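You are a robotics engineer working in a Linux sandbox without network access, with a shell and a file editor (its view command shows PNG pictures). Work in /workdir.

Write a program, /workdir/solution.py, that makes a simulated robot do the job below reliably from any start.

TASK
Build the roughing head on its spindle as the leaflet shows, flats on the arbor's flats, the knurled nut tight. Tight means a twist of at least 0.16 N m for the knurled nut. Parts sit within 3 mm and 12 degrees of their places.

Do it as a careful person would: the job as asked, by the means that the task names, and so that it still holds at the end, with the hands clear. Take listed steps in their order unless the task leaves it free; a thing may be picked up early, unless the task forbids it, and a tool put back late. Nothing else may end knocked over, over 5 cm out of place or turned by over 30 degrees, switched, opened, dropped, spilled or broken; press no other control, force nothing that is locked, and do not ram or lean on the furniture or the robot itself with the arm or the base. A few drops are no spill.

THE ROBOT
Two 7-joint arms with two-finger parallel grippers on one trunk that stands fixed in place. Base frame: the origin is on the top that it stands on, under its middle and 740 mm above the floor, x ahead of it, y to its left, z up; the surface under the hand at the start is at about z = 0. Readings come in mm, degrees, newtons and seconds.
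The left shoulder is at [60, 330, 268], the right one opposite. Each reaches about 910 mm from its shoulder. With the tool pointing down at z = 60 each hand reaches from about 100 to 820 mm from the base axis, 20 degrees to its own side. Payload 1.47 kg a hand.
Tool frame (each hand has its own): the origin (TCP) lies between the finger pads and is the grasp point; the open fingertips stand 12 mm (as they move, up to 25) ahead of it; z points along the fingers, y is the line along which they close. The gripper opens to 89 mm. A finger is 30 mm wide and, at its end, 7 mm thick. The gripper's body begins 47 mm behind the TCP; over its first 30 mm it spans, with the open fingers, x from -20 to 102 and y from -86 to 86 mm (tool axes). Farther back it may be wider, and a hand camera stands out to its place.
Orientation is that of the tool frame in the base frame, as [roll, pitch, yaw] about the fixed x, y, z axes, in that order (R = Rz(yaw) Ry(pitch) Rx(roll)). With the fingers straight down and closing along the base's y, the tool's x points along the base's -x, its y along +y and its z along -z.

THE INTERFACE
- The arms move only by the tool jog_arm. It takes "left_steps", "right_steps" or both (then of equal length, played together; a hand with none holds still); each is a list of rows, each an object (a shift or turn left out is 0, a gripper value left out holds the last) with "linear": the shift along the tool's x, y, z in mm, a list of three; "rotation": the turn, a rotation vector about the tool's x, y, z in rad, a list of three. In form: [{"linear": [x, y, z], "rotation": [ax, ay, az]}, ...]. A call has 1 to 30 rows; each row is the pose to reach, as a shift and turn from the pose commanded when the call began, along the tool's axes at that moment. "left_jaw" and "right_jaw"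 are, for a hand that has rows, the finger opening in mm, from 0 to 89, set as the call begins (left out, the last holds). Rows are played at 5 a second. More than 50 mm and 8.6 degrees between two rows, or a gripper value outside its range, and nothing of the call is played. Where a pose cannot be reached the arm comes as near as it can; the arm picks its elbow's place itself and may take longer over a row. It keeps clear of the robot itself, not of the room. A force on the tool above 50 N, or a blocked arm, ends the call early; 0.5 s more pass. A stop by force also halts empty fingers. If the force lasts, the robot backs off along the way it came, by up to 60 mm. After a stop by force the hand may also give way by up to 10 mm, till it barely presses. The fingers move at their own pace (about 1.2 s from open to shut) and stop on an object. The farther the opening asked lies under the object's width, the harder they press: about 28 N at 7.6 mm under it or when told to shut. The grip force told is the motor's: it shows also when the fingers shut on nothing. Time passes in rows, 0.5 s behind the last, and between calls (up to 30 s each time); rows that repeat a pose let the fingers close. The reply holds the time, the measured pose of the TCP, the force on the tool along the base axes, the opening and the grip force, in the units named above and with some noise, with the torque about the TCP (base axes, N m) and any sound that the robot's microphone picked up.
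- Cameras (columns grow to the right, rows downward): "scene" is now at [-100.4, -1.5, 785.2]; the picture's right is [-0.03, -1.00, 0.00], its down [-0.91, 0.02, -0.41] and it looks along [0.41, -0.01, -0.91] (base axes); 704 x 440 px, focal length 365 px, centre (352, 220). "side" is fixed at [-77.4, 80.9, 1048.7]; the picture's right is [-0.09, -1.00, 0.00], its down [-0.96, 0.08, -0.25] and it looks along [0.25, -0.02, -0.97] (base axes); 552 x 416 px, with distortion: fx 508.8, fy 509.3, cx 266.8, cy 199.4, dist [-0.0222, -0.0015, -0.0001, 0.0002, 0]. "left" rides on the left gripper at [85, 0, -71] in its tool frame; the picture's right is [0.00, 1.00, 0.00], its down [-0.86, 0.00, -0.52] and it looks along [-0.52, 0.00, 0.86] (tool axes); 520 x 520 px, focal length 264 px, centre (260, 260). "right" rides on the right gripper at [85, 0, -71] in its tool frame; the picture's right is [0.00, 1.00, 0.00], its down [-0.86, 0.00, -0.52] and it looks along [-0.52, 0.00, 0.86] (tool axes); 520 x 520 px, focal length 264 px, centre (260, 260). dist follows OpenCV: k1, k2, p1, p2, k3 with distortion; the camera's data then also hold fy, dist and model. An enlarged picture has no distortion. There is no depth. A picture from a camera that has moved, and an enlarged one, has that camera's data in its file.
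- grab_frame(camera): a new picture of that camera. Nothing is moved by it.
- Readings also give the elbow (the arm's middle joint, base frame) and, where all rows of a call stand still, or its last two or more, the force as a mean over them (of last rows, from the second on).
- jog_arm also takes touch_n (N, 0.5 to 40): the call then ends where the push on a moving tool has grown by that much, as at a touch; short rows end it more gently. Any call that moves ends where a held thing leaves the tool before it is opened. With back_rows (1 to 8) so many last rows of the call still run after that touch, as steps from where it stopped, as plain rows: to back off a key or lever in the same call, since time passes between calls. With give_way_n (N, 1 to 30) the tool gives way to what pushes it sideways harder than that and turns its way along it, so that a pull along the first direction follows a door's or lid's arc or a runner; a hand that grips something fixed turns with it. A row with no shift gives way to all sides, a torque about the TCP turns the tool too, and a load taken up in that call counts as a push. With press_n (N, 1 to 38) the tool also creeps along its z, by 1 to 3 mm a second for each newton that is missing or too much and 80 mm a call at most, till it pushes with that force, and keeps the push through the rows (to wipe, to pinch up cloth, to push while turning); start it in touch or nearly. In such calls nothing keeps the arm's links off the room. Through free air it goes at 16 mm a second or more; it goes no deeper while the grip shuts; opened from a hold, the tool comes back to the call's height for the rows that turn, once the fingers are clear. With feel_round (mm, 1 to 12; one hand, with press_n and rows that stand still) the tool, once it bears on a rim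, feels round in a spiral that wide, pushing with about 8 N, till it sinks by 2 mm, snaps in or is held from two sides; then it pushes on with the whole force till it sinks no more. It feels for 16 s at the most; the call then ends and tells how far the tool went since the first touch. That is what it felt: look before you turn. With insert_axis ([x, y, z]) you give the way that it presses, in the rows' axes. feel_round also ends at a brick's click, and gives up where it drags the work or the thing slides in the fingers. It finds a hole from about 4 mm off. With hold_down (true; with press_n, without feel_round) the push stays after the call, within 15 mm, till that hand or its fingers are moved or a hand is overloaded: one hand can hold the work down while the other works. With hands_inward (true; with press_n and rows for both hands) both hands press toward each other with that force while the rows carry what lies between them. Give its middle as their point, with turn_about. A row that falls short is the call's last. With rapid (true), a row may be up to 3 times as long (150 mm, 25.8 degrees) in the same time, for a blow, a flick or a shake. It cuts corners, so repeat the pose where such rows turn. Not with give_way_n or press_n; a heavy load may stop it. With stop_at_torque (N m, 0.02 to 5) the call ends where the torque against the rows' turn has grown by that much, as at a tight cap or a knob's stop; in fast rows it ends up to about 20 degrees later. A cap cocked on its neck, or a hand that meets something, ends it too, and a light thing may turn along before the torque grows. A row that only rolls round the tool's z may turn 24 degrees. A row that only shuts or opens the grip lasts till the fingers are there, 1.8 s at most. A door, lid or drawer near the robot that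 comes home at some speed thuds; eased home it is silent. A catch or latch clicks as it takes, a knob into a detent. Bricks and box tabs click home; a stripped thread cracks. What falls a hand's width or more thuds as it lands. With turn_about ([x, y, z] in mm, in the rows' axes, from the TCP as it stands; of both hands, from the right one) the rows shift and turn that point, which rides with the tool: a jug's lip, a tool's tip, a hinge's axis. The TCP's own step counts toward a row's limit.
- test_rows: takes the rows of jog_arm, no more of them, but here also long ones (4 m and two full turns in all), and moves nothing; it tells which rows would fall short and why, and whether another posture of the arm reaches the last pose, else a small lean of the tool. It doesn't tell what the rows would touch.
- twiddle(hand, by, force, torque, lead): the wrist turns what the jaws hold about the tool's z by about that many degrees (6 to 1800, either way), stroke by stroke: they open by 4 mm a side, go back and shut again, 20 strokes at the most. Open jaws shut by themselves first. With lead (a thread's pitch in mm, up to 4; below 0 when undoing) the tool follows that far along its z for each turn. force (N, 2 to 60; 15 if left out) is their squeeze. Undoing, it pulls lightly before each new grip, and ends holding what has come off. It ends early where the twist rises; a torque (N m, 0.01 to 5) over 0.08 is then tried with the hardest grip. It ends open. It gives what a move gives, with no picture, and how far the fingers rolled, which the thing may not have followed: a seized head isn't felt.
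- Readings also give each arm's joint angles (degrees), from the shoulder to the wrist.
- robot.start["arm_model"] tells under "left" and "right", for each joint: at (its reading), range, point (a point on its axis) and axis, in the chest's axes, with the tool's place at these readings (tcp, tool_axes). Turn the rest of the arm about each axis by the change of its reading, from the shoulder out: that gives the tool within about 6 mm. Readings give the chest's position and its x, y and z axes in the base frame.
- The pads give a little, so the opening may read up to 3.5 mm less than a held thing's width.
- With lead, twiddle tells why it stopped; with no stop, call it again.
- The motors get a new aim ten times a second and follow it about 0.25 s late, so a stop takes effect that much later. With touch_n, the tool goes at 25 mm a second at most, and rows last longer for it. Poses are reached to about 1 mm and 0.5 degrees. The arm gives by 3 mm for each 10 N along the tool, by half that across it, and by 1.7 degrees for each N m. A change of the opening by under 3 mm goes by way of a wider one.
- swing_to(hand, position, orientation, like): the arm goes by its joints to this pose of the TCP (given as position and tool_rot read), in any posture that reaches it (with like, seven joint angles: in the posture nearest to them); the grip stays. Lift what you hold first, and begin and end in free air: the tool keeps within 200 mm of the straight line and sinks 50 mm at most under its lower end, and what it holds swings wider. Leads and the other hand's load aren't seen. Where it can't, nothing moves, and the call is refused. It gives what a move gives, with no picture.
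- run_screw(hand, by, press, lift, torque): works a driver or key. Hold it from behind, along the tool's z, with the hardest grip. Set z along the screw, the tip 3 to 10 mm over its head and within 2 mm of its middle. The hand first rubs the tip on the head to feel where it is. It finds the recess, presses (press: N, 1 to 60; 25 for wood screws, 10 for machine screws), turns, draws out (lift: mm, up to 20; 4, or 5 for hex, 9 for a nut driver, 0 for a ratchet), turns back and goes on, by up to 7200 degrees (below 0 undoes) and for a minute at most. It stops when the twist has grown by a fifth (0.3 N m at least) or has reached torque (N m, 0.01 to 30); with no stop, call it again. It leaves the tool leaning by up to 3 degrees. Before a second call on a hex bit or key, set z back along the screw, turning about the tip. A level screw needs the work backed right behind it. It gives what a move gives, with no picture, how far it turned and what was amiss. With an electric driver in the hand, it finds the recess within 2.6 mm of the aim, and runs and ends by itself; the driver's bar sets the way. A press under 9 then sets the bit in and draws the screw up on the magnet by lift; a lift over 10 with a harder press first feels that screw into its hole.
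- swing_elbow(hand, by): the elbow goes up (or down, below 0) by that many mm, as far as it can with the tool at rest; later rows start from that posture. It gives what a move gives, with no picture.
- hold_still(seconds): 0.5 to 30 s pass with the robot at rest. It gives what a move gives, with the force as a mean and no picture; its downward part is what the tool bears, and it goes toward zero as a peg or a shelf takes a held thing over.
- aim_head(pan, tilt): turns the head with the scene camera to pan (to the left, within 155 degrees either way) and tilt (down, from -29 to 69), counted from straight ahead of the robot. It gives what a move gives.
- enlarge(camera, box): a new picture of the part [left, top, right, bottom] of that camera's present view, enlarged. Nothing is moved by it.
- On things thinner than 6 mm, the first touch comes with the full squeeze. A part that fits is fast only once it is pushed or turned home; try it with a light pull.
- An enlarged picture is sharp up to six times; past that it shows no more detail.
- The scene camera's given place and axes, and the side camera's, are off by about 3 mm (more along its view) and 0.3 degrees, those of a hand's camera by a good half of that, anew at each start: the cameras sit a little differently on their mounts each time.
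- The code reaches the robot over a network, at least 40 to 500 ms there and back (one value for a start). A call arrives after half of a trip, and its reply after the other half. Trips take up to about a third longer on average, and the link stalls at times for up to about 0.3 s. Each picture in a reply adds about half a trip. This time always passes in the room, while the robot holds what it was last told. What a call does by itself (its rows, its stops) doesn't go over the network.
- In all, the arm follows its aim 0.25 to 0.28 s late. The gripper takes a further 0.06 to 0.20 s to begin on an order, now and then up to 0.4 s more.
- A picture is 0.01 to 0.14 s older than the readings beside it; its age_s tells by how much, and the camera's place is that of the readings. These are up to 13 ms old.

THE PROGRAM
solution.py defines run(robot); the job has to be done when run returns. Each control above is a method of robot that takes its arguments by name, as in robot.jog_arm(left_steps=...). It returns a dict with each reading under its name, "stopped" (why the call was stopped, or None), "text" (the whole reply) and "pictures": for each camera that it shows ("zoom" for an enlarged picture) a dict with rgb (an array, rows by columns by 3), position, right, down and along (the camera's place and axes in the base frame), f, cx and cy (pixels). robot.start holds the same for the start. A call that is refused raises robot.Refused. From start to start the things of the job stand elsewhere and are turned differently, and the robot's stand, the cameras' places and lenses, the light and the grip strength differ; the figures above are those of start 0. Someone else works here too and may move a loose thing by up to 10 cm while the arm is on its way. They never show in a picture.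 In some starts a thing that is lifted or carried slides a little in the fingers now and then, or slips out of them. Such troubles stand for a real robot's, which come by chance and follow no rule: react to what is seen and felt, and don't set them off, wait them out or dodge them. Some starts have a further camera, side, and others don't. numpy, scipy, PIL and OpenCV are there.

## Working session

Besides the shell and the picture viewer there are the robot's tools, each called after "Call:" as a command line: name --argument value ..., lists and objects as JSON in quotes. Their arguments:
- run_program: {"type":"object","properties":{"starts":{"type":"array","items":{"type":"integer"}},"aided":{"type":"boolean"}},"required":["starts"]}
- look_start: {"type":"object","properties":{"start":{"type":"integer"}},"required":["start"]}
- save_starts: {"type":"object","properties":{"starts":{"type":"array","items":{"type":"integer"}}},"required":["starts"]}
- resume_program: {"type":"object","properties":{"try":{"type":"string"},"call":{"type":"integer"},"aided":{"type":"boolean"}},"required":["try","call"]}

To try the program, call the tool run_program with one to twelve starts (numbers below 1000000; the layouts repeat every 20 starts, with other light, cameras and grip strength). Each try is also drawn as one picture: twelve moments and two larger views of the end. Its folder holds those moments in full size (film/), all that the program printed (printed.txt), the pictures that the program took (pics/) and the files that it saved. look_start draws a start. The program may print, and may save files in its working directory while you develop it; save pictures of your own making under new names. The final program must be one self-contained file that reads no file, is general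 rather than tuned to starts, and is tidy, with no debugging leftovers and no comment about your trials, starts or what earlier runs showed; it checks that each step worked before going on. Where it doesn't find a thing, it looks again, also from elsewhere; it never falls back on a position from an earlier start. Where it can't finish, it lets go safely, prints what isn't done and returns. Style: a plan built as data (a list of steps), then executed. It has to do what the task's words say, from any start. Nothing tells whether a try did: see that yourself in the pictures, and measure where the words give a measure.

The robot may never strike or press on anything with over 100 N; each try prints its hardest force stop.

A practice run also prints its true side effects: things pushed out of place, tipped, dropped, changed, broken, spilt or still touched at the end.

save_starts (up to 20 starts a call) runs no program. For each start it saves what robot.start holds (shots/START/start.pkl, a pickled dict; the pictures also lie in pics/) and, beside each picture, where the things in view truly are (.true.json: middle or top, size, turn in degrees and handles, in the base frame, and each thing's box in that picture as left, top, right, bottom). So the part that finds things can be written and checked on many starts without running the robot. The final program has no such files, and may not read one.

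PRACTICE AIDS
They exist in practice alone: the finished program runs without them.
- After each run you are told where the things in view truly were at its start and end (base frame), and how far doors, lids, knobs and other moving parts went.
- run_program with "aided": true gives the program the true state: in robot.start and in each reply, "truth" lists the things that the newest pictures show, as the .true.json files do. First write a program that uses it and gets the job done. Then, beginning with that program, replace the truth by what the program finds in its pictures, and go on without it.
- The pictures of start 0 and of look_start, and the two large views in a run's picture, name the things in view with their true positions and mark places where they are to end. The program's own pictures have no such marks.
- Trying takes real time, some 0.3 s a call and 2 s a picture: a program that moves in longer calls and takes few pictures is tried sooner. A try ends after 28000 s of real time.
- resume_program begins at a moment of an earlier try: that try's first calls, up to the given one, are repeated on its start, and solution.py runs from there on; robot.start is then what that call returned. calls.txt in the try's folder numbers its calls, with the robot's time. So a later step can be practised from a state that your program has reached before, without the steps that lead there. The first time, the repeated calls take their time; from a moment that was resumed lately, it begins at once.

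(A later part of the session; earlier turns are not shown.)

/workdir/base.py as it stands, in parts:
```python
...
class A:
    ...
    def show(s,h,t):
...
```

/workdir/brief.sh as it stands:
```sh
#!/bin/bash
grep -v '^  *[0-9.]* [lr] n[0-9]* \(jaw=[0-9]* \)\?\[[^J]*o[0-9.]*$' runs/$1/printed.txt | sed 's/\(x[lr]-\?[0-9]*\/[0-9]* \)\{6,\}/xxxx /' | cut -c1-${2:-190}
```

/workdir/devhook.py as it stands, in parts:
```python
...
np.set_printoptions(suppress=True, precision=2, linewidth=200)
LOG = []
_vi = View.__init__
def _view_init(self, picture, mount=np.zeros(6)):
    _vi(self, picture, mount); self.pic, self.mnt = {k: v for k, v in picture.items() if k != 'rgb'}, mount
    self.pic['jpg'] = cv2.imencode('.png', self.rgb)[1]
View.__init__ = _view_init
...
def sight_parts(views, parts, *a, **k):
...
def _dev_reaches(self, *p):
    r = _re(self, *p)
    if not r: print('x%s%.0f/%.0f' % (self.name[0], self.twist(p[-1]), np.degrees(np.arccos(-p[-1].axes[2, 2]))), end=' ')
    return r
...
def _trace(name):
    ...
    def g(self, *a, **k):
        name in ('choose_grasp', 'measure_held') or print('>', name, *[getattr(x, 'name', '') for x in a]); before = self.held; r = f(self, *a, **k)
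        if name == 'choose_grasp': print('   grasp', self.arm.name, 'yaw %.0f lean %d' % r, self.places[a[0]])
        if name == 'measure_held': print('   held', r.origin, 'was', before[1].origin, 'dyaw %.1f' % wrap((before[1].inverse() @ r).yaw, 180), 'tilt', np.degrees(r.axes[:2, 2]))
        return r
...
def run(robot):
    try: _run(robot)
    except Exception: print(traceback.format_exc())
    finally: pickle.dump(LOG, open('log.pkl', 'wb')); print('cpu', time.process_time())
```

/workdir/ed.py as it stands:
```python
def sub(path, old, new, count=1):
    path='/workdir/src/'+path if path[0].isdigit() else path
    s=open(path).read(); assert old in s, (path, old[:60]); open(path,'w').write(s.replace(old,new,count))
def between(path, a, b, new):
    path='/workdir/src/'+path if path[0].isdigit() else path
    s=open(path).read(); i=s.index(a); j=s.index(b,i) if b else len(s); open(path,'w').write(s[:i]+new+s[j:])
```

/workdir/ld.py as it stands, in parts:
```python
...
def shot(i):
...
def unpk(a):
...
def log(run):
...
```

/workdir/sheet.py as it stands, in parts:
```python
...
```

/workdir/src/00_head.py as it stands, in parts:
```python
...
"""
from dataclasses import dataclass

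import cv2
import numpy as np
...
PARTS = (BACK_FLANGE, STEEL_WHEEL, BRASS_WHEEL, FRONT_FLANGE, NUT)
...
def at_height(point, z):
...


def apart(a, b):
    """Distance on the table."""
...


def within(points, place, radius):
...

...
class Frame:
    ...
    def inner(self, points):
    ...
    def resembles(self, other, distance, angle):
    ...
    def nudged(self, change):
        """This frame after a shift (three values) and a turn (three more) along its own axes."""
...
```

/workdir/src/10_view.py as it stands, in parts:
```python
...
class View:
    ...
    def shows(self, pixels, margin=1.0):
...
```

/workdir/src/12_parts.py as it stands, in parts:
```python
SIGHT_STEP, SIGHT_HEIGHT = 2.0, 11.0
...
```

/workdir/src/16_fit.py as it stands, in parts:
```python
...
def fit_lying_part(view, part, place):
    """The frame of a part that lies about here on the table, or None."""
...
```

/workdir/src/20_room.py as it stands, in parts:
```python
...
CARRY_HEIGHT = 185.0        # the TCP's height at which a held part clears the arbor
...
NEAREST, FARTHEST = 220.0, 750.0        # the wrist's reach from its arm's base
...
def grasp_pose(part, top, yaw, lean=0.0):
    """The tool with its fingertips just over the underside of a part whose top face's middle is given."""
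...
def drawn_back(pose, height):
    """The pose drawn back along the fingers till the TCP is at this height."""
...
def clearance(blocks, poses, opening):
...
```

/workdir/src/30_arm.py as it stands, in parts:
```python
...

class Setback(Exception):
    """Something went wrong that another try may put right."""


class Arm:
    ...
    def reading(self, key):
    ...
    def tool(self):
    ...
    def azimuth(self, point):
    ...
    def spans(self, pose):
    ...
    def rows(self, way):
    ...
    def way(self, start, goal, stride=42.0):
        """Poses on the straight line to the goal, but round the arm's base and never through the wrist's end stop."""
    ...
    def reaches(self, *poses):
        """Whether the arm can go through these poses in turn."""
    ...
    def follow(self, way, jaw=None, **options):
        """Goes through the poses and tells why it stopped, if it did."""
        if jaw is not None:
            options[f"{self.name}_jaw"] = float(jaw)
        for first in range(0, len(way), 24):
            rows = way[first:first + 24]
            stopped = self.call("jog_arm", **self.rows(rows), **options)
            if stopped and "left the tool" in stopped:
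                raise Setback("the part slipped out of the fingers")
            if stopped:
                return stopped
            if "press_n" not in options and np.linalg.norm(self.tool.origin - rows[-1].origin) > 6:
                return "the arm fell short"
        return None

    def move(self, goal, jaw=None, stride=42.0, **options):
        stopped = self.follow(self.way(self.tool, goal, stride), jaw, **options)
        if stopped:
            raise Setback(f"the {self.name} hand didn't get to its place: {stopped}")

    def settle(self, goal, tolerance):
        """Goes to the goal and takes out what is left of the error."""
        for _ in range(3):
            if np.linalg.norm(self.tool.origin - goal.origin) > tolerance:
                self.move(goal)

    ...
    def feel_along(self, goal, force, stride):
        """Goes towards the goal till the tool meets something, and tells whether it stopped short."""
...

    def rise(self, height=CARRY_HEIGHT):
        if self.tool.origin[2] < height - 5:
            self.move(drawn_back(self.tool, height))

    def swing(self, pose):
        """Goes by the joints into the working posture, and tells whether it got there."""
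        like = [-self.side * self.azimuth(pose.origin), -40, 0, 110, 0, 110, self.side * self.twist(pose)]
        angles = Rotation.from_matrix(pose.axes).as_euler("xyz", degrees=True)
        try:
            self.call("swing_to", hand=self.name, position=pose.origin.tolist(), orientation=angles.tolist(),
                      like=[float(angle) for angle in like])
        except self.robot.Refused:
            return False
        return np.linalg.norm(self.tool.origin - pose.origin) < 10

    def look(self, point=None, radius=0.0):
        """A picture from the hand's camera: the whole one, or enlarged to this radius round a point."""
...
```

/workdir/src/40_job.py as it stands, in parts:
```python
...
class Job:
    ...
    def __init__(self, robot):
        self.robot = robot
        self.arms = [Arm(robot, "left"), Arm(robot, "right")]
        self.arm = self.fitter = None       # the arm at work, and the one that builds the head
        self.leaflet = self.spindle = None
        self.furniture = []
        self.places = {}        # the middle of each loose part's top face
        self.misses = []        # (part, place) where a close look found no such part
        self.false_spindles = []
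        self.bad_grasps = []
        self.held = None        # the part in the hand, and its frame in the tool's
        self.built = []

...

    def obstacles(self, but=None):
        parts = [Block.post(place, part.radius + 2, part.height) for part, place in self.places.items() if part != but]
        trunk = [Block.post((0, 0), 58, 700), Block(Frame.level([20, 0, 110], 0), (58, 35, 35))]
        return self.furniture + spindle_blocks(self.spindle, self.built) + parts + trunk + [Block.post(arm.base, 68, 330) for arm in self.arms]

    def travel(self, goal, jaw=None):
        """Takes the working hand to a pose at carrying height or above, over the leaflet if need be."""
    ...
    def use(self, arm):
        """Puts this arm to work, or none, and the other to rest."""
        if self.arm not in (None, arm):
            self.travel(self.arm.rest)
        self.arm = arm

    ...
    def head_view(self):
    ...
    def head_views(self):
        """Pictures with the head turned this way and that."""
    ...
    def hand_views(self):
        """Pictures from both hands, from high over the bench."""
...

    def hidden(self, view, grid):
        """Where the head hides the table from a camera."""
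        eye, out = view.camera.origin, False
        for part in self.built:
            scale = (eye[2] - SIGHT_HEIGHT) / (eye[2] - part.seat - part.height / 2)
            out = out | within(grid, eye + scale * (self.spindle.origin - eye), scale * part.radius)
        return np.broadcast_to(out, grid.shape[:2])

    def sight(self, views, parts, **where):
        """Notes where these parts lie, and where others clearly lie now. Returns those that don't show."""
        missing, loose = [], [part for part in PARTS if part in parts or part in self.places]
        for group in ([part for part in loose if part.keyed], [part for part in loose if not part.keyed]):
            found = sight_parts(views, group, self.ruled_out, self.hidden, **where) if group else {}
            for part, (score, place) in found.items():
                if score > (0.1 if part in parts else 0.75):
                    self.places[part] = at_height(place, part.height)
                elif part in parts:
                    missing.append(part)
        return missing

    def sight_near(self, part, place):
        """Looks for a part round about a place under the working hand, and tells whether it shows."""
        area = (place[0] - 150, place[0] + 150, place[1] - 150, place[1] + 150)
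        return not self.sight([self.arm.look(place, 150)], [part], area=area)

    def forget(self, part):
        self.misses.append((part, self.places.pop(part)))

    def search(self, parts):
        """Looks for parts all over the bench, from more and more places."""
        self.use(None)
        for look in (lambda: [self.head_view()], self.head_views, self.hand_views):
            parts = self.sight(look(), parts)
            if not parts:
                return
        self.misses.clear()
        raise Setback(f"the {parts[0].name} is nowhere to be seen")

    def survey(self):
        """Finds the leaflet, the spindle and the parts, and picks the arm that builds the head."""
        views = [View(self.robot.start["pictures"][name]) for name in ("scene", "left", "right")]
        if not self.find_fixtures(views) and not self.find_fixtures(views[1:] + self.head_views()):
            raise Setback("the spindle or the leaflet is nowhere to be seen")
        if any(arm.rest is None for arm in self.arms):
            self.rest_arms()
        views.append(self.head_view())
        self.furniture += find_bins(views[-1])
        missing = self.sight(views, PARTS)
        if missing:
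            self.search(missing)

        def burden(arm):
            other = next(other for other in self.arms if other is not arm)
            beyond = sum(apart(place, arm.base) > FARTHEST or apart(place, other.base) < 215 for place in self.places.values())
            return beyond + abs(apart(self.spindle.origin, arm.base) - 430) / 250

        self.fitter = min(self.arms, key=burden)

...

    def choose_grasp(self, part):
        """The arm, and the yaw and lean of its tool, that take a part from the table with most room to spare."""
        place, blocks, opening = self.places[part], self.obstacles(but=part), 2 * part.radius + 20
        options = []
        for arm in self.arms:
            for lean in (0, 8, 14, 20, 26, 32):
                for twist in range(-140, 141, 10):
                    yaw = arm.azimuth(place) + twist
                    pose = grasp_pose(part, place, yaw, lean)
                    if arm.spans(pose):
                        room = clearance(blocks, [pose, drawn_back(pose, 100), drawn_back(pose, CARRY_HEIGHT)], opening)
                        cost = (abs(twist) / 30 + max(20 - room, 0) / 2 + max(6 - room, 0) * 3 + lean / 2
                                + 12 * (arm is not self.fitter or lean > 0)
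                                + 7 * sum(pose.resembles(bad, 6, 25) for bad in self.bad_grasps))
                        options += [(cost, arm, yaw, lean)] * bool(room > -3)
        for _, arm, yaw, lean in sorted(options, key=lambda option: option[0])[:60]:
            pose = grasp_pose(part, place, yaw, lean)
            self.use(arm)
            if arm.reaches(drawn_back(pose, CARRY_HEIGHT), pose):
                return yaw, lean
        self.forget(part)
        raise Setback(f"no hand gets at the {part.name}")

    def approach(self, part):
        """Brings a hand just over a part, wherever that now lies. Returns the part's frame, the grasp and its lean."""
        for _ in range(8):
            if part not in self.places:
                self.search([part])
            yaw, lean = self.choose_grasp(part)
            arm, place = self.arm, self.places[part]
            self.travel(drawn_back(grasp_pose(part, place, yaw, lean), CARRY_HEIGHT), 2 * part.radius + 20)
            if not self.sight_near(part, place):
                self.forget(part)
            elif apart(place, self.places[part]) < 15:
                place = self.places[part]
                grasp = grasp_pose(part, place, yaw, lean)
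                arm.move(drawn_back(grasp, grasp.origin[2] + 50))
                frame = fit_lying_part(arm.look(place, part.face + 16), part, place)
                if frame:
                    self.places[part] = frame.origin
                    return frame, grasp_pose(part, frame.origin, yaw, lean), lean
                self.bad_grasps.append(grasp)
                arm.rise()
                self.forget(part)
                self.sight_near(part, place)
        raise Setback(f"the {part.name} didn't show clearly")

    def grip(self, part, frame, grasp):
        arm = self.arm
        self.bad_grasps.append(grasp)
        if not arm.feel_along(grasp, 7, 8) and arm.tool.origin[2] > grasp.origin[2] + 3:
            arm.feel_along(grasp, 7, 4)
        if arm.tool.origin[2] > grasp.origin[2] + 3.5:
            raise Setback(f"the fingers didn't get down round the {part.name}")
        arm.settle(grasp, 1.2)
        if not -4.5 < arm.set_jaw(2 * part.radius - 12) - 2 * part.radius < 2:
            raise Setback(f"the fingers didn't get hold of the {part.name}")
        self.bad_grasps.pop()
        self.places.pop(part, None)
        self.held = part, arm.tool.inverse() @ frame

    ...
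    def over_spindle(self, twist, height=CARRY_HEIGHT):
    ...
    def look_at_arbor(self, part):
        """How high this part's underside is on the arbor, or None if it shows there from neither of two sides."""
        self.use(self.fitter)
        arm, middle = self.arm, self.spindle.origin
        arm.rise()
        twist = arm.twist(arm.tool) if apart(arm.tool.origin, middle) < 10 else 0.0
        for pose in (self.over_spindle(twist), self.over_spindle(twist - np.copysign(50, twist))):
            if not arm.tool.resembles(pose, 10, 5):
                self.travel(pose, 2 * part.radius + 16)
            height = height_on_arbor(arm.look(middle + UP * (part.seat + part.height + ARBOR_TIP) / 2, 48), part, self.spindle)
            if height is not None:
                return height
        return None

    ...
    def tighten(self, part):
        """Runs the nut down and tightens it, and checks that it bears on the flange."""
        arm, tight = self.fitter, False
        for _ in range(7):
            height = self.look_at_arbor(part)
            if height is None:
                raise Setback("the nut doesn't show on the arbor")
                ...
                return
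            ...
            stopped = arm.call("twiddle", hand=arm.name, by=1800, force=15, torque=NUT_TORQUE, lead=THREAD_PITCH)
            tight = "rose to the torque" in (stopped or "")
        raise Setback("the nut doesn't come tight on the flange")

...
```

```bash
cd /workdir; python - <<'E'
from ed import *
J='40_job.py'; A='30_arm.py'
sub(J,'''        self.bad_grasps = []
''','''        self.tried_grasps = []
''')
sub(J,'''        if self.arm not in (None, arm):
''','''        if self.arm not in (None, arm) and not self.arm.tool.resembles(self.arm.rest, 10, 5):
''')
between(J,'    def hidden','    def forget','''    def hidden(self, view, grid):
        """Where the leaflet or the head hides the table from a camera."""
        board = self.furniture[0]
        eye, spots = board.frame.inner(view.camera.origin), board.frame.inner(grid)
        share = (-15 - eye[0]) / (spots[..., :1] - eye[0] + 1e-6)
        out = (share[..., 0] > 0) & (share[..., 0] < 1) & (np.abs(eye + share * (spots - eye))[..., 1:] < board.half[1:]).all(-1)
        eye = view.camera.origin
        for part in self.built:
            scale = (eye[2] - SIGHT_HEIGHT) / (eye[2] - part.seat - part.height / 2)
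            out |= within(grid, eye + scale * (self.spindle.origin - eye), scale * part.radius)
        return out

    def sight(self, views, parts, least, **where):
        """Notes where these parts lie, and where others clearly lie now. Returns those that don't show."""
        missing, loose = [], [part for part in PARTS if part in parts or part in self.places]
        for group in ([part for part in loose if part.keyed], [part for part in loose if not part.keyed]):
            found = sight_parts(views, group, self.ruled_out, self.hidden, **where) if group else {}
            for part, (score, place) in found.items():
                if score > (least if part in parts else 0.75):
                    self.places[part] = at_height(place, part.height)
                elif part in parts:
                    missing.append(part)
        return missing

    def sight_near(self, part, place):
        """Looks for a part round about a place under the working hand, and tells whether it shows."""
        area = (place[0] - 150, place[0] + 150, place[1] - 150, place[1] + 150)
        return not self.sight([self.arm.look(place, 150)], [part], 0.1, area=area)

''')
between(J,'    def search','    def survey','''    def search(self, parts):
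        """Looks for parts all over the bench: with the head, then from many places with the hands as well."""
        self.use(None)
        parts = self.sight([self.head_view()], parts, 0.45)
        if parts:
            parts = self.sight(self.head_views() + self.hand_views(), parts, 0.1)
        if parts:
            self.misses.clear()
            raise Setback(f"the {parts[0].name} is nowhere to be seen")

''')
sub(J,'missing = self.sight(views, PARTS)','missing = self.sight(views, PARTS, 0.6)')
sub(J,'''        def burden(arm):
            other = next(other for other in self.arms if other is not arm)
            beyond = sum(apart(place, arm.base) > FARTHEST or apart(place, other.base) < 215 for''','''        def burden(arm):
            beyond = sum(apart(place, arm.base) > FARTHEST or apart(place, self.other(arm).base) < 215 for''')
sub(J,'''    def obstacles(self''','''    def other(self, arm):
        return self.arms[arm is self.arms[0]]

    def obstacles(self''')
between(J,'    def choose_grasp','    def grip','''    def choose_grasp(self, part):
        """Puts an arm to work and returns the yaw and lean that take a part with most room to spare, or None."""
        place, blocks, opening = self.places[part], self.obstacles(but=part), 2 * part.radius + 20
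        options = []
        for arm, lean, twist in product(self.arms, (0, 8, 14, 20, 26, 32), range(-140, 141, 10)):
            yaw = arm.azimuth(place) + twist
            pose = grasp_pose(part, place, yaw, lean)
            room = clearance(blocks, [pose, drawn_back(pose, 100), drawn_back(pose, CARRY_HEIGHT)], opening)
            if arm.spans(pose) and room > -3:
                crowding = max(20 - room, 0) / 2 + max(6 - room, 0) * 3 + max(280 - apart(place, self.other(arm).base), 0) / 8
                detour = 12 * (arm is not self.fitter or lean > 0)
                repeats = sum(pose.resembles(tried, 12, 25) for tried in self.tried_grasps)
                options.append((abs(twist) / 30 + lean / 3 + crowding + detour + 6 * repeats, arm, yaw, lean, pose))
        for _, arm, yaw, lean, pose in sorted(options, key=lambda option: option[0])[:80]:
            self.use(arm)
            if arm.reaches(drawn_back(pose, CARRY_HEIGHT), pose):
                self.tried_grasps.append(pose)
                return yaw, lean
        return None

    def approach(self, part):
        """Brings a hand just over a part, wherever that now lies. Returns the part's frame, the grasp and its lean."""
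        for _ in range(8):
            if part not in self.places:
                self.search([part])
            choice = self.choose_grasp(part)
            arm, place = self.arm, self.places[part]
            if choice:
                self.travel(drawn_back(grasp_pose(part, place, *choice), CARRY_HEIGHT), 2 * part.radius + 20)
            if not choice or not self.sight_near(part, place):
                self.forget(part)
            elif apart(place, self.places[part]) < 15:
                place = self.places[part]
                grasp = grasp_pose(part, place, *choice)
                arm.move(drawn_back(grasp, grasp.origin[2] + 50))
                frame = fit_lying_part(arm.look(place, part.face + 16), part, place)
                if frame:
                    self.places[part] = frame.origin
                    return frame, grasp_pose(part, frame.origin, *choice), choice[1]
                arm.rise()
                self.forget(part)
                self.sight_near(part, place)
        raise Setback(f"no hand gets a clear view of the {part.name}")

''')
sub(J,'''        self.bad_grasps.append(grasp)
        if not arm.feel''','''        if not arm.feel''')
sub(J,'''        self.bad_grasps.pop()
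''','')
sub(J,'''        if not arm.feel_along(grasp, 7, 8) and arm.tool.origin[2] > grasp.origin[2] + 3:
            arm.feel_along(grasp, 7, 4)
''','''        if arm.feel_along(grasp, 7, 8) in (None, FELL_SHORT) and arm.tool.origin[2] > grasp.origin[2] + 3:
            arm.feel_along(grasp, 7, 4)
''')
sub(J,'''            tight = "rose to the torque" in (stopped or "")
''','''            tight = "rose to the torque" in (stopped or "")
''')
sub('00_head.py','from dataclasses import dataclass\n','from dataclasses import dataclass\nfrom itertools import product\n')
sub(A,'''class Setback(Exception):''','''FELL_SHORT = "the arm fell short"


class Setback(Exception):''')
sub(A,'''            if "press_n" not in options and np.linalg.norm(self.tool.origin - rows[-1].origin) > 6:
                return "the arm fell short"
''','''            if "press_n" not in options and not self.tool.resembles(rows[-1], 6, 4):
                return FELL_SHORT
''')
between(A,'    def move(','    def settle','''    def move(self, goal, jaw=None):
        stopped = self.follow(self.way(self.tool, goal), jaw)
        if stopped == FELL_SHORT:
            stopped = self.follow(self.way(self.tool, goal), jaw)
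        if stopped:
            raise Setback(f"the {self.name} hand didn't get to its place: {stopped}")

''')
between(A,'    def rise(','    def swing','''    def rise(self, height=CARRY_HEIGHT):
        """Draws the hand back up, and unwinds a wrist that is more than half a turn from straight ahead."""
        if self.tool.origin[2] < height - 5:
            self.move(drawn_back(self.tool, height))
        roll = self.side * self.reading("joint angles")[6]
        if abs(roll - self.twist(self.tool)) > 180:
            self.follow([self.tool.nudged([0, 0, 0, 0, 0, np.sign(roll) * turned]) for turned in range(15, 151, 15)])

''')
sub(J,'''        for pose in (self.over_spindle(twist), self.over_spindle(twist - np.copysign(50, twist))):
            if not arm.tool.resembles(pose, 10, 5):
''','''        for pose in (self.over_spindle(twist), self.over_spindle(twist - np.copysign(50, twist))):
            if not arm.tool.resembles(pose, 10, 5) or arm.reading("opening") < 2 * part.radius:
''')
sub('/workdir/devhook.py',"if name == 'choose_grasp': print","if name == 'choose_grasp' and r: print")
sub('/workdir/devhook.py',"np.degrees(np.arccos(-p[-1].axes[2, 2]))","np.degrees(np.arccos(min(1, -p[-1].axes[2, 2])))")
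sub('/workdir/devhook.py',"    finally: pickle.dump(LOG, open('log.pkl', 'wb')); print('cpu', time.process_time())","""    finally:
        pickle.dump(LOG, open('log.pkl', 'wb')); open('trace.txt', 'w').write(BUF.getvalue())
        keep = [l[:110] for l in BUF.getvalue().split('\\n') if l.startswith(('Setback', 'Not done', 'The rough', 'Traceback', 'Error')) or 'Error' in l]
        _print('\\n'.join(keep), 'cpu %.0f' % time.process_time())""")
sub('/workdir/devhook.py',"LOG = []\n","LOG = []\nimport io\nBUF = io.StringIO(); _print = print\ndef print(*a, **k): _print(*a, file=BUF, **k)\n")
E
sed -i 's/printed.txt/trace.txt/' brief.sh; ./build.sh
```

```text
1268 solution.py
```

Call:
run_program --starts '[1,4,5,6,7,8,9,10]'

```text
start 1: the program ran to its end; ended at 432 s after 159 calls; force stops 0; side effects: none; picture: runs/016_start1/film.png
truly, at the start (base frame, mm): back flange middle [88.0, -201.0, 6.0], turned 109.0 degrees; steel wire wheel middle [336.0, -212.0, 7.0], turned -30.0 degrees; brass wire wheel middle [179.0, 22.0, 7.0], turned -161.0 degrees; front flange middle [237.0, -293.0, 6.0], turned -162.0 degrees; knurled nut middle [144.0, -125.0, 8.0], turned -66.0 degrees; leaflet middle [522.0, -48.0, 133.0], turned -88.0 degrees; parts bin middle [550.0, -600.0, 35.0], turned -87.0 degrees
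truly, at the end (base frame, mm): back flange middle [240.0, -149.0, 76.0], turned 86.0 degrees; steel wire wheel middle [240.0, -149.0, 88.0], turned -91.0 degrees; brass wire wheel middle [240.0, -149.0, 101.0], turned -90.0 degrees; front flange middle [240.0, -150.0, 113.0], turned -92.0 degrees; knurled nut middle [240.0, -150.0, 127.0], turned -123.0 degrees
The roughing head is built and its nut is tight. cpu 57

start 4: the program ran to its end; ended at 182 s after 127 calls; force stops 0; side effects: rh steel is still touched; picture: runs/016_start4/film.png
truly, at the start (base frame, mm): back flange middle [149.0, -177.0, 6.0], turned -2.0 degrees; steel wire wheel middle [53.0, -113.0, 7.0], turned -15.0 degrees; brass wire wheel middle [320.0, 131.0, 7.0], turned -160.0 degrees; front flange middle [363.0, -278.0, 6.0], turned 69.0 degrees; knurled nut middle [230.0, -375.0, 8.0], turned -95.0 degrees; leaflet middle [550.0, -117.0, 133.0], turned -90.0 degrees; parts bin middle [550.0, -550.0, 35.0], turned -87.0 degrees
truly, at the end (base frame, mm): back flange middle [240.0, -100.0, 76.0], turned 90.0 degrees; steel wire wheel middle [67.0, -125.0, 148.0], turned -15.0 degrees; brass wire wheel middle [320.0, 131.0, 7.0], turned -160.0 degrees; front flange middle [363.0, -278.0, 6.0], turned 69.0 degrees; knurled nut middle [230.0, -375.0, 8.0], turned -95.0 degrees
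Setback: the left hand didn't get to its place: the arm fell short
Setback: the left hand didn't get to its place: the arm fell short
Setback: the left hand didn't get to its place: the arm fell short
Setback: the left hand didn't get to its place: the arm fell short
Setback: the left hand didn't get to its place: the arm fell short
Setback: the left hand didn't get to its place: the arm fell short
Setback: the left hand didn't get to its place: the arm fell short
Setback: the left hand didn't get to its place: the arm fell short
Setback: the left hand didn't get to its place: the arm fell short
Setback: the left hand didn't get to its place: the arm fell short
Setback: the left hand didn't get to its place: the arm fell short
Setback: the left hand didn't get to its place: the arm fell short
Setback: the left hand didn't get to its place: the arm fell short
Setback: the left hand didn't get to its place: the arm fell short
Setback: the left hand didn't get to its place: the arm fell short
Setback: the left hand didn't get to its place: the arm fell short
Setback: the left hand didn't get to its place: the arm fell short
Setback: the left hand didn't get to its place: the arm fell short
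Setback: the left hand didn't get to its place: the arm fell short
Setback: the left hand didn't get to its place: the arm fell short
Setback: the left hand didn't get to its place: the arm fell short
Setback: the left hand didn't get to its place: the arm fell short
Setback: the left hand didn't get to its place: the arm fell short
Setback: the left hand didn't get to its place: the arm fell short
Setback: the left hand didn't get to its place: the arm fell short
Not done: seat the steel wire wheel; seat the brass wire wheel; seat the front flange; start the knurled nut;  cpu 38

start 5: the program ran to its end; ended at 408 s after 169 calls; force stops 0; side effects: none; picture: runs/016_start5/film.png
truly, at the start (base frame, mm): back flange middle [407.0, -42.0, 6.0], turned 157.0 degrees; steel wire wheel middle [190.0, 14.0, 7.0], turned 25.0 degrees; brass wire wheel middle [231.0, 161.0, 7.0], turned 44.0 degrees; front flange middle [185.0, -159.0, 6.0], turned -76.0 degrees; knurled nut middle [258.0, -324.0, 8.0], turned -42.0 degrees; parts bin middle [600.0, -550.0, 35.0], turned -87.0 degrees; leaflet middle [587.0, -104.0, 133.0], turned -85.0 degrees
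truly, at the end (base frame, mm): back flange middle [290.0, -100.0, 76.0], turned 91.0 degrees; steel wire wheel middle [290.0, -99.0, 88.0], turned 91.0 degrees; brass wire wheel middle [290.0, -99.0, 101.0], turned 91.0 degrees; front flange middle [290.0, -99.0, 113.0], turned -93.0 degrees; knurled nut middle [290.0, -100.0, 127.0], turned 73.0 degrees
The roughing head is built and its nut is tight. cpu 56

start 6: the program ran to its end; ended at 586 s after 258 calls; force stops 0; side effects: none; picture: runs/016_start6/film.png
truly, at the start (base frame, mm): back flange middle [374.0, 162.0, 6.0], turned -33.0 degrees; steel wire wheel middle [289.0, 21.0, 7.0], turned -82.0 degrees; brass wire wheel middle [172.0, 251.0, 7.0], turned 56.0 degrees; front flange middle [264.0, 310.0, 6.0], turned -142.0 degrees; knurled nut middle [376.0, -15.0, 8.0], turned 1.0 degrees; leaflet middle [556.0, 184.0, 133.0], turned -88.0 degrees; parts bin middle [600.0, -250.0, 35.0], turned -87.0 degrees
truly, at the end (base frame, mm): back flange middle [290.0, 200.0, 76.0], turned -94.0 degrees; steel wire wheel middle [290.0, 200.0, 88.0], turned -90.0 degrees; brass wire wheel middle [290.0, 199.0, 101.0], turned -91.0 degrees; front flange middle [290.0, 200.0, 113.0], turned -94.0 degrees; knurled nut middle [290.0, 200.0, 127.0], turned 90.0 degrees
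Setback: the part slipped out of the fingers
Setback: the part slipped out of the fingers
Setback: the part slipped out of the fingers
Setback: the part slipped out of the fingers
The roughing head is built and its nut is tight. cpu 80

start 7: the program ran to its end; ended at 429 s after 158 calls; force stops 0; side effects: none; picture: runs/016_start7/film.png
truly, at the start (base frame, mm): back flange middle [368.0, -148.0, 6.0], turned -80.0 degrees; steel wire wheel middle [175.0, -212.0, 7.0], turned -146.0 degrees; brass wire wheel middle [377.0, 12.0, 7.0], turned 29.0 degrees; front flange middle [296.0, -245.0, 6.0], turned 79.0 degrees; knurled nut middle [402.0, -264.0, 8.0], turned 151.0 degrees; leaflet middle [551.0, -32.0, 133.0], turned -92.0 degrees; parts bin middle [600.0, -550.0, 35.0], turned -87.0 degrees
truly, at the end (base frame, mm): back flange middle [290.0, -100.0, 76.0], turned -90.0 degrees; steel wire wheel middle [290.0, -100.0, 88.0], turned 89.0 degrees; brass wire wheel middle [290.0, -100.0, 101.0], turned 90.0 degrees; front flange middle [290.0, -100.0, 113.0], turned 87.0 degrees; knurled nut middle [290.0, -100.0, 127.0], turned -66.0 degrees
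The roughing head is built and its nut is tight. cpu 52

start 8: the program ran to its end; ended at 427 s after 177 calls; force stops 0; side effects: none; picture: runs/016_start8/film.png
truly, at the start (base frame, mm): back flange middle [196.0, 118.0, 6.0], turned -27.0 degrees; steel wire wheel middle [140.0, -239.0, 7.0], turned 101.0 degrees; brass wire wheel middle [377.0, -235.0, 7.0], turned -122.0 degrees; front flange middle [132.0, -130.0, 6.0], turned 172.0 degrees; knurled nut middle [210.0, -13.0, 8.0], turned 45.0 degrees; leaflet middle [590.0, -85.0, 133.0], turned -94.0 degrees; parts bin middle [600.0, -550.0, 35.0], turned -87.0 degrees
truly, at the end (base frame, mm): back flange middle [290.0, -100.0, 76.0], turned -90.0 degrees; steel wire wheel middle [290.0, -100.0, 88.0], turned 90.0 degrees; brass wire wheel middle [290.0, -100.0, 101.0], turned -90.0 degrees; front flange middle [290.0, -101.0, 113.0], turned 88.0 degrees; knurled nut middle [290.0, -100.0, 127.0], turned -50.0 degrees
The roughing head is built and its nut is tight. cpu 59

start 9: the program ran to its end; ended at 381 s after 151 calls; force stops 0; side effects: none; picture: runs/016_start9/film.png
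truly, at the start (base frame, mm): back flange middle [246.0, 129.0, 6.0], turned -106.0 degrees; steel wire wheel middle [318.0, -13.0, 7.0], turned 31.0 degrees; brass wire wheel middle [136.0, 2.0, 7.0], turned -6.0 degrees; front flange middle [95.0, -173.0, 6.0], turned 160.0 degrees; knurled nut middle [287.0, -449.0, 8.0], turned 35.0 degrees; leaflet middle [536.0, 38.0, 133.0], turned -87.0 degrees; parts bin middle [550.0, -550.0, 35.0], turned -87.0 degrees
truly, at the end (base frame, mm): back flange middle [240.0, -100.0, 76.0], turned -91.0 degrees; steel wire wheel middle [240.0, -100.0, 88.0], turned 90.0 degrees; brass wire wheel middle [240.0, -100.0, 101.0], turned 90.0 degrees; front flange middle [240.0, -100.0, 113.0], turned 88.0 degrees; knurled nut middle [240.0, -100.0, 127.0], turned -170.0 degrees
The roughing head is built and its nut is tight. cpu 51

start 10: the program ran to its end; ended at 388 s after 158 calls; force stops 2, the hardest at 61 N; side effects: none; picture: runs/016_start10/film.png
truly, at the start (base frame, mm): back flange middle [464.0, 79.0, 6.0], turned -167.0 degrees; steel wire wheel middle [297.0, 312.0, 7.0], turned 107.0 degrees; brass wire wheel middle [528.0, 208.0, 7.0], turned 65.0 degrees; front flange middle [217.0, -94.0, 6.0], turned -180.0 degrees; knurled nut middle [95.0, 193.0, 8.0], turned -107.0 degrees; leaflet middle [575.0, -53.0, 133.0], turned -136.0 degrees
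truly, at the end (base frame, mm): back flange middle [347.0, 149.0, 76.0], turned -136.0 degrees; steel wire wheel middle [346.0, 148.0, 88.0], turned 43.0 degrees; brass wire wheel middle [347.0, 149.0, 101.0], turned 45.0 degrees; front flange middle [347.0, 149.0, 113.0], turned -141.0 degrees; knurled nut middle [346.0, 149.0, 127.0], turned 16.0 degrees
The roughing head is built and its nut is tight. cpu 52
```

```bash
cd /workdir; grep -m1 -B14 -A4 "^Setback" runs/016_start4/trace.txt | sed 's/\(x[lr]-\?[0-9]*\/[0-9]* \)\{12,\}/xxxx /'| cut -c1-330; echo; grep -n -i -B4 -A3 'above 50\|blocked\|force on' runs/016_start10/trace.txt | cut -c1-330
```

```text
  119.6 r n24 [213. -515.5 500.9] tw1 e[-1.5 -1.7 0.9] F[0 0 0] T0.03 o60.0
xl0/0 xl10/0 xl30/8 xl40/8 xl20/0 xl40/14 xl50/14 xl30/0 xl20/8 xl30/14 xl40/0    grasp left yaw -41 lean 8 [  56. -114.   13.]
  127.8 l n23 jaw=78 [69.4 -123.8 187.7] tw48 e[-4.4 5.4 2.7] F[0 0 -1] T-0.01 o78.1 left hand out of reach, approached as far as the arm can: row 23 (row 23: the arm would meet the other arm; short by 5.0 mm and 0.0 degrees)
  128.7 l n1 jaw=78 [72.1 -125.5 186.3] tw48 e[-1.7 3.7 1.3] F[0 0 0] T0.05 o78.1 left hand out of reach, approached as far as the arm can: row 1 (row 1: the arm would meet the other arm; short by 5.0 mm and 0.0 degrees)
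   SIGHT#11 steel 1.06 [  54. -114.] brass 0.00 [  52. -116.] front 0.00 [  48. -112.]
   SIGHT#12 knurl 0.13 [  88. -114.]
  130.5 l n3 [61. -118.2 73.7] tw49 e[1. 0.9 -0.7] F[-1 0 0] T-0.02 o78.1
   FIT#13 steel wire wheel [  51.91 -114.6    13.79] yaw 166.5 tilt [ 0.06 -0.22] met 0.96 1.00 sup 1.41 
> grip steel wire wheel  
  134.1 l n7 touch=7 [51.8 -116.2 25.3] tw51 e[-0.2 -1.5 0.9] F[0 0 0] T0.00 o78.1
  135.0 l n1 [52.7 -114.9 23.7] tw50 e[0.7 -0.2 -0.7] F[1 0 0] T-0.04 o78.1
  136.9 l n3 jaw=46 [52.6 -114.9 23.8] tw50 e[-0.1 0. 0.1] F[1 -1 0] T-0.02 o58.2
  138.4 l n4 [68.2 -125.9 163.4] tw48 e[-1.7 3.6 -21.6] JOINTS [40.4, 8.2, 47.5, 120.5, -0.1, 59.4, 47.2] F[0 0 -1] T0.01 o58.2 left hand out of reach, approached as far as the arm can: row 4 (row 4: the arm would meet the other arm; short by 22.0 mm and 0.0 degrees)
  139.3 l n1 [67.8 -126.1 163.6] tw48 e[-2.1 3.4 -21.4] JOINTS [40.4, 8.2, 47.5, 120.4, -0.1, 59.3, 47.2] F[0 1 -1] T0.01 o58.2 left hand out of reach, approached as far as the arm can: row 1 (row 1: the arm would meet the other arm; short by 22.0 mm and 0.0 degrees)
Setback: the left hand didn't get to its place: the arm fell short
> recover
  140.2 l n1 [67.7 -125.7 164.7] tw48 e[-2.4 2.3 -20.3] JOINTS [40.4, 8.1, 47.5, 120.4, 0.0, 59.5, 47.1] F[0 0 -1] T0.01 o58.2 left hand out of reach, approached as far as the arm can: row 1 (row 1: the arm would meet the other arm; short by 20.0 mm and 0.0 degrees)
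  141.0 l n1 [67.7 -125.8 165. ] tw48 e[-2.4 2.2 -20. ] JOINTS [40.4, 8.0, 47.6, 120.4, 0.0, 59.6, 47.1] F[-1 0 -1] T-0.04 o58.2 left hand out of reach, approached as far as the arm can: row 1 (row 1: the arm would meet the other arm; short by 19.0 mm and 0.0 degrees)
Setback: the left hand didn't get to its place: the arm fell short

2-  12.1 l n2 [289.7 262.2 470.4] tw-164 e[-1.1 0.1 0.4] F[0 0 0] T0.01 o88.8
3-  13.2 r n3 [463.2 0.5 400.7] tw141 e[0.4 -0.1 0.7] F[0 0 0] T0.00 o88.9
4-  15.2 r n6 [306.7 -124.8 467.8] tw140 e[-0.5 2.3 -2.2] F[0 0 0] T0.05 o88.9
5-  18.7 l swing n0 [213.8 514. 500. ] tw-0 F[0 0 0] T0.01 o88.8
6:  20.7 r swing n0 [349.2 -350.1 474.2] tw99 F[0 0 0] T0.08 o88.9 stopped: the force on the tool passed its limit at 50 N (the readings are from after the stop) stops so far: 1, the hardest at 50 N
7:  21.9 r swing n0 [340.4 -355.5 481.7] tw95 F[0 1 0] T0.00 o88.3 stopped: the force on the tool passed its limit at 61 N (the readings are from after the stop) stops so far: 2, the hardest at 61 N
8-  24.6 r swing n0 [277.2 -228.6 499.6] tw0 F[1 0 1] T-0.02 o85.3 stops so far: 2, the hardest at 61 N
9-   SIGHT#0 back  4.06 [464.  76.] steel 2.76 [296. 310.] brass 3.80 [530. 206.] front 1.38 [220. -98.]
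10-   SIGHT#1 knurl 1.82 [ 98. 192.]
```

```bash
cd /workdir; grep -B3 -A7 "^Setback" runs/016_start6/trace.txt | sed 's/\(x[lr]-\?[0-9]*\/[0-9]* \)\{12,\}/xxxx /'| cut -c1-170
```

```text
  144.9 l n1 [174.4 250.1 27.3] tw41 e[0.1 -0.4 0.4] F[0 0 0] T-0.01 o77.6
  146.9 l n3 jaw=46 [174.4 250.2 27.4] tw41 e[0. 0.1 0.1] F[0 0 0] T-0.02 o58.2
  149.1 l n5 [249.8 257.7 185.4] tw26 e[0.3 -0.5 0.4] F[0 1 0] T0.00 o45.7 STOP 5: the held thing left the tool
Setback: the part slipped out of the fingers
> recover
  151.3 l n3 jaw=89 [249.7 257.8 185.2] tw26 e[-0.1 0.1 -0.2] F[-1 0 0] T-0.02 o88.9
   SIGHT#16 brass 1.02 [201.7 249.8] front 1.00 [263.7 309.8]
   SIGHT#17 knurl 0.14 [309.7 263.8]
  157.7 l n10 [211.6 512.6 500.1] tw-0 e[-2.7 -1.4 0.1] F[0 0 0] T0.02 o88.9
xr110/0 xr-70/0 xr-60/0 xr-50/0 xr120/0 xr130/0    grasp right yaw 6 lean 8 [201.7 249.8  13. ]
  164.9 r n22 jaw=78 [221.3 249.2 184. ] tw-68 e[-3.7 -3.2 -1. ] F[0 0 0] T0.00 o78.1
--
> set_down
  179.0 r n11 [174.8 99.3 185.9] tw0 e[-0.2 -1.7 0.9] F[1 0 0] T-0.03 o46.3 heard: thud
  179.9 r n4 [174.2 98.6 184.9] tw-0 e[4.7 18.1 136.3] F[-1 0 0] T0.02 o46.2 STOP 1: the held thing left the tool
Setback: the part slipped out of the fingers
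> recover
  182.1 r n3 jaw=89 [174.4 99.8 186. ] tw-0 e[0.2 1.2 1.1] F[0 0 0] T0.00 o89.0
   SIGHT#21 brass 1.06 [176.4 103.8] front 0.01 [178.4 109.8]
   SIGHT#22 knurl 0.15 [58.4  3.8]
  191.5 r n23 [217.6 -514.4 499.8] tw-1 e[3.3 -0.6 -0.2] F[0 0 0] T0.03 o89.0
   grasp left yaw -63 lean 0 [176.4 103.8  13. ]
  196.3 l n18 jaw=78 [176.3 102.4 184.4] tw0 e[-0.1 -1.4 -0.6] F[1 0 0] T0.05 o77.6
--
  205.8 l n3 jaw=46 [174.9 103.3 21.9] tw-0 e[-0.1 -0.1 0.4] F[-1 0 1] T-0.01 o57.8
  207.4 l n4 [173.1 101.4 183.6] tw0 e[-1.3 -1.6 -1.4] F[0 0 0] T-0.01 o45.6 heard: thud
  208.6 l n5 [174.5 101.5 183.4] tw0 e[-114.2 -98. 1.7] F[1 0 1] T0.01 o45.6 STOP 1: the held thing left the tool
Setback: the part slipped out of the fingers
> recover
  210.8 l n3 jaw=89 [173.3 101.4 183. ] tw0 e[-1.2 -0.1 -0.4] F[1 1 0] T0.03 o88.9
   SIGHT#26 brass 1.04 [181.3 105.4] front 0.01 [175.3 111.4]
   SIGHT#27 knurl 0.22 [247.3 135.4]
   grasp left yaw -92 lean 0 [181.3 105.4  13. ]
  216.3 l n5 jaw=78 [181.4 104.9 185.2] tw-30 e[0.1 -0.5 0.2] F[-1 0 1] T0.00 o78.2
   SIGHT#28 brass 1.02 [181.3 105.4] front 0.00 [181.3 111.4]
--
  267.5 l n4 [282.7 343.3 186.8] tw51 e[-2.4 1.5 1.8] F[0 1 0] T-0.01 o23.3 heard: thud
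> set_down
  269.1 l n16 [282.7 343.1 186.5] tw51 e[-33.2 302.1 1.5] F[0 1 0] T0.00 o23.3 STOP 1: the held thing left the tool
Setback: the part slipped out of the fingers
> recover
  271.5 l n3 jaw=89 [282.7 343.3 186.5] tw51 e[0. 0.2 0. ] F[0 1 0] T0.02 o88.7
   SIGHT#36 front 0.00 [410.7 327.3]
   SIGHT#37 knurl 0.13 [254.7 267.3]
  275.6 l n14 jaw=52 [290.1 201.3 184.9] tw-0 e[0.6 1.7 -0.1] F[0 0 0] T0.01 o51.9
   HEIGHT#38 front flange None [103.5   0.    0. ]
  278.5 l n8 jaw=52 [288.8 198.6 184.8] tw-50 e[-0.7 -1. -0.2] F[1 -1 0] T0.01 o51.9
```

```bash
cd /workdir; ls runs/016_start10/pics | head; python - <<'E'
from ld import *
ims=[shot(i)[0]['pictures']['scene']['rgb'] for i in (10,14,15,16)]
L=pickle.load(open('runs/016_start10/log.pkl','rb'))
ims+=[unpk(L[0][1])[0][-1].rgb]
s,T=shot(10); ims+=[s['pictures'][k]['rgb'] for k in s['pictures'] if k!='scene'][:1]
cv2.imwrite('v/a.png',np.vstack([np.hstack([cv2.resize(np.asarray(i),(704,440)) for i in ims[k:k+2]]) for k in (0,2,4)])[...,::-1])
for i in range(20):
    s,T=shot(i); print(i,T['leaflet']['centre'][:2],T['leaflet']['yaw'],T.get('parts bin',{}).get('centre'),s['left_position'],s['right_position'],s['head pan, tilt'], list(s['pictures']))
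E
```

```text
000_left.json
000_left.png
000_right.json
000_right.png
000_scene.json
000_scene.png
000_side.json
000_side.png
012_scene.json
012_scene.png
0 [497.0, 119.0] -91.0 None [343.2, 310.5, 342.0] [317.9, -39.5, 403.3] [-1.4, 65.8] ['scene', 'right', 'left', 'side']
1 [522.0, -48.0] -88.0 [550.0, -600.0, 35.0] [388.5, -49.1, 322.9] [404.6, -438.6, 409.5] [-20.6, 65.6] ['scene', 'right', 'left', 'side']
2 [570.0, -42.0] -86.0 [600.0, -600.0, 35.0] [315.1, -57.1, 375.2] [347.8, -438.2, 353.3] [-35.3, 61.2] ['scene', 'right', 'left', 'side']
3 [531.0, 5.0] -106.0 [600.0, -550.0, 35.0] [462.7, -1.3, 327.9] [374.2, -520.0, 365.5] [-33.6, 56.5] ['scene', 'right', 'left', 'side']
4 [550.0, -117.0] -90.0 [550.0, -550.0, 35.0] [390.0, -34.4, 293.0] [422.0, -438.0, 417.6] [-6.7, 64.5] ['scene', 'right', 'left', 'side']
5 [587.0, -104.0] -85.0 [600.0, -550.0, 35.0] [317.8, 38.9, 402.0] [483.2, -444.1, 324.2] [-18.4, 61.1] ['scene', 'right', 'left', 'side']
6 [556.0, 184.0] -88.0 [600.0, -250.0, 35.0] [375.5, 504.7, 326.8] [462.3, 20.9, 354.9] [10.1, 63.2] ['scene', 'right', 'left', 'side']
7 [551.0, -32.0] -92.0 [600.0, -550.0, 35.0] [390.9, -24.7, 373.5] [371.6, -469.4, 328.5] [-37.5, 59.4] ['scene', 'right', 'left', 'side']
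8 [590.0, -85.0] -94.0 [600.0, -550.0, 35.0] [462.5, -17.0, 323.8] [433.3, -448.2, 406.7] [-17.3, 64.3] ['scene', 'right', 'left', 'side']
9 [536.0, 38.0] -87.0 [550.0, -550.0, 35.0] [391.2, 17.6, 400.5] [371.2, -354.6, 327.4] [-15.9, 64.9] ['scene', 'right', 'left', 'side']
10 [575.0, -53.0] -136.0 None [290.8, 262.1, 402.9] [462.8, 0.6, 314.9] [12.9, 61.7] ['scene', 'right', 'left', 'side']
11 [556.0, -27.0] -91.0 [600.0, -550.0, 35.0] [389.4, -42.9, 292.9] [367.3, -387.5, 323.2] [-18.3, 63.8] ['scene', 'right', 'left', 'side']
12 [573.0, -86.0] -87.0 [600.0, -550.0, 35.0] [391.6, -4.4, 409.9] [429.7, -453.8, 403.8] [-30.0, 53.0] ['scene', 'right', 'left', 'side']
13 [609.0, 8.0] -82.0 None [390.9, -24.5, 392.6] [353.9, -430.8, 341.9] [-12.9, 63.3] ['scene', 'right', 'left', 'side']
14 [542.0, -16.0] -151.0 None [338.8, 196.6, 401.2] [318.4, -37.0, 374.4] [9.6, 69.0] ['scene', 'right', 'left', 'side']
15 [573.0, 49.0] -41.0 None [389.7, -37.1, 293.0] [325.9, -416.0, 386.7] [-11.9, 60.5] ['scene', 'right', 'left', 'side']
16 [567.0, -3.0] -41.0 None [462.5, -16.8, 365.3] [417.0, -449.4, 409.0] [-29.5, 60.5] ['scene', 'right', 'left', 'side']
17 [556.0, -75.0] -83.0 [600.0, -550.0, 35.0] [462.6, 12.2, 350.2] [454.9, -475.6, 331.7] [-14.6, 64.5] ['scene', 'right', 'left', 'side']
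18 [578.0, 211.0] -86.0 None [367.3, 389.6, 320.4] [388.9, 45.6, 352.0] [14.3, 61.1] ['scene', 'right', 'left', 'side']
19 [638.0, -130.0] -87.0 None [461.9, -29.6, 321.6] [392.9, -479.2, 375.4] [-17.1, 60.9] ['scene', 'right', 'left', 'side']
```

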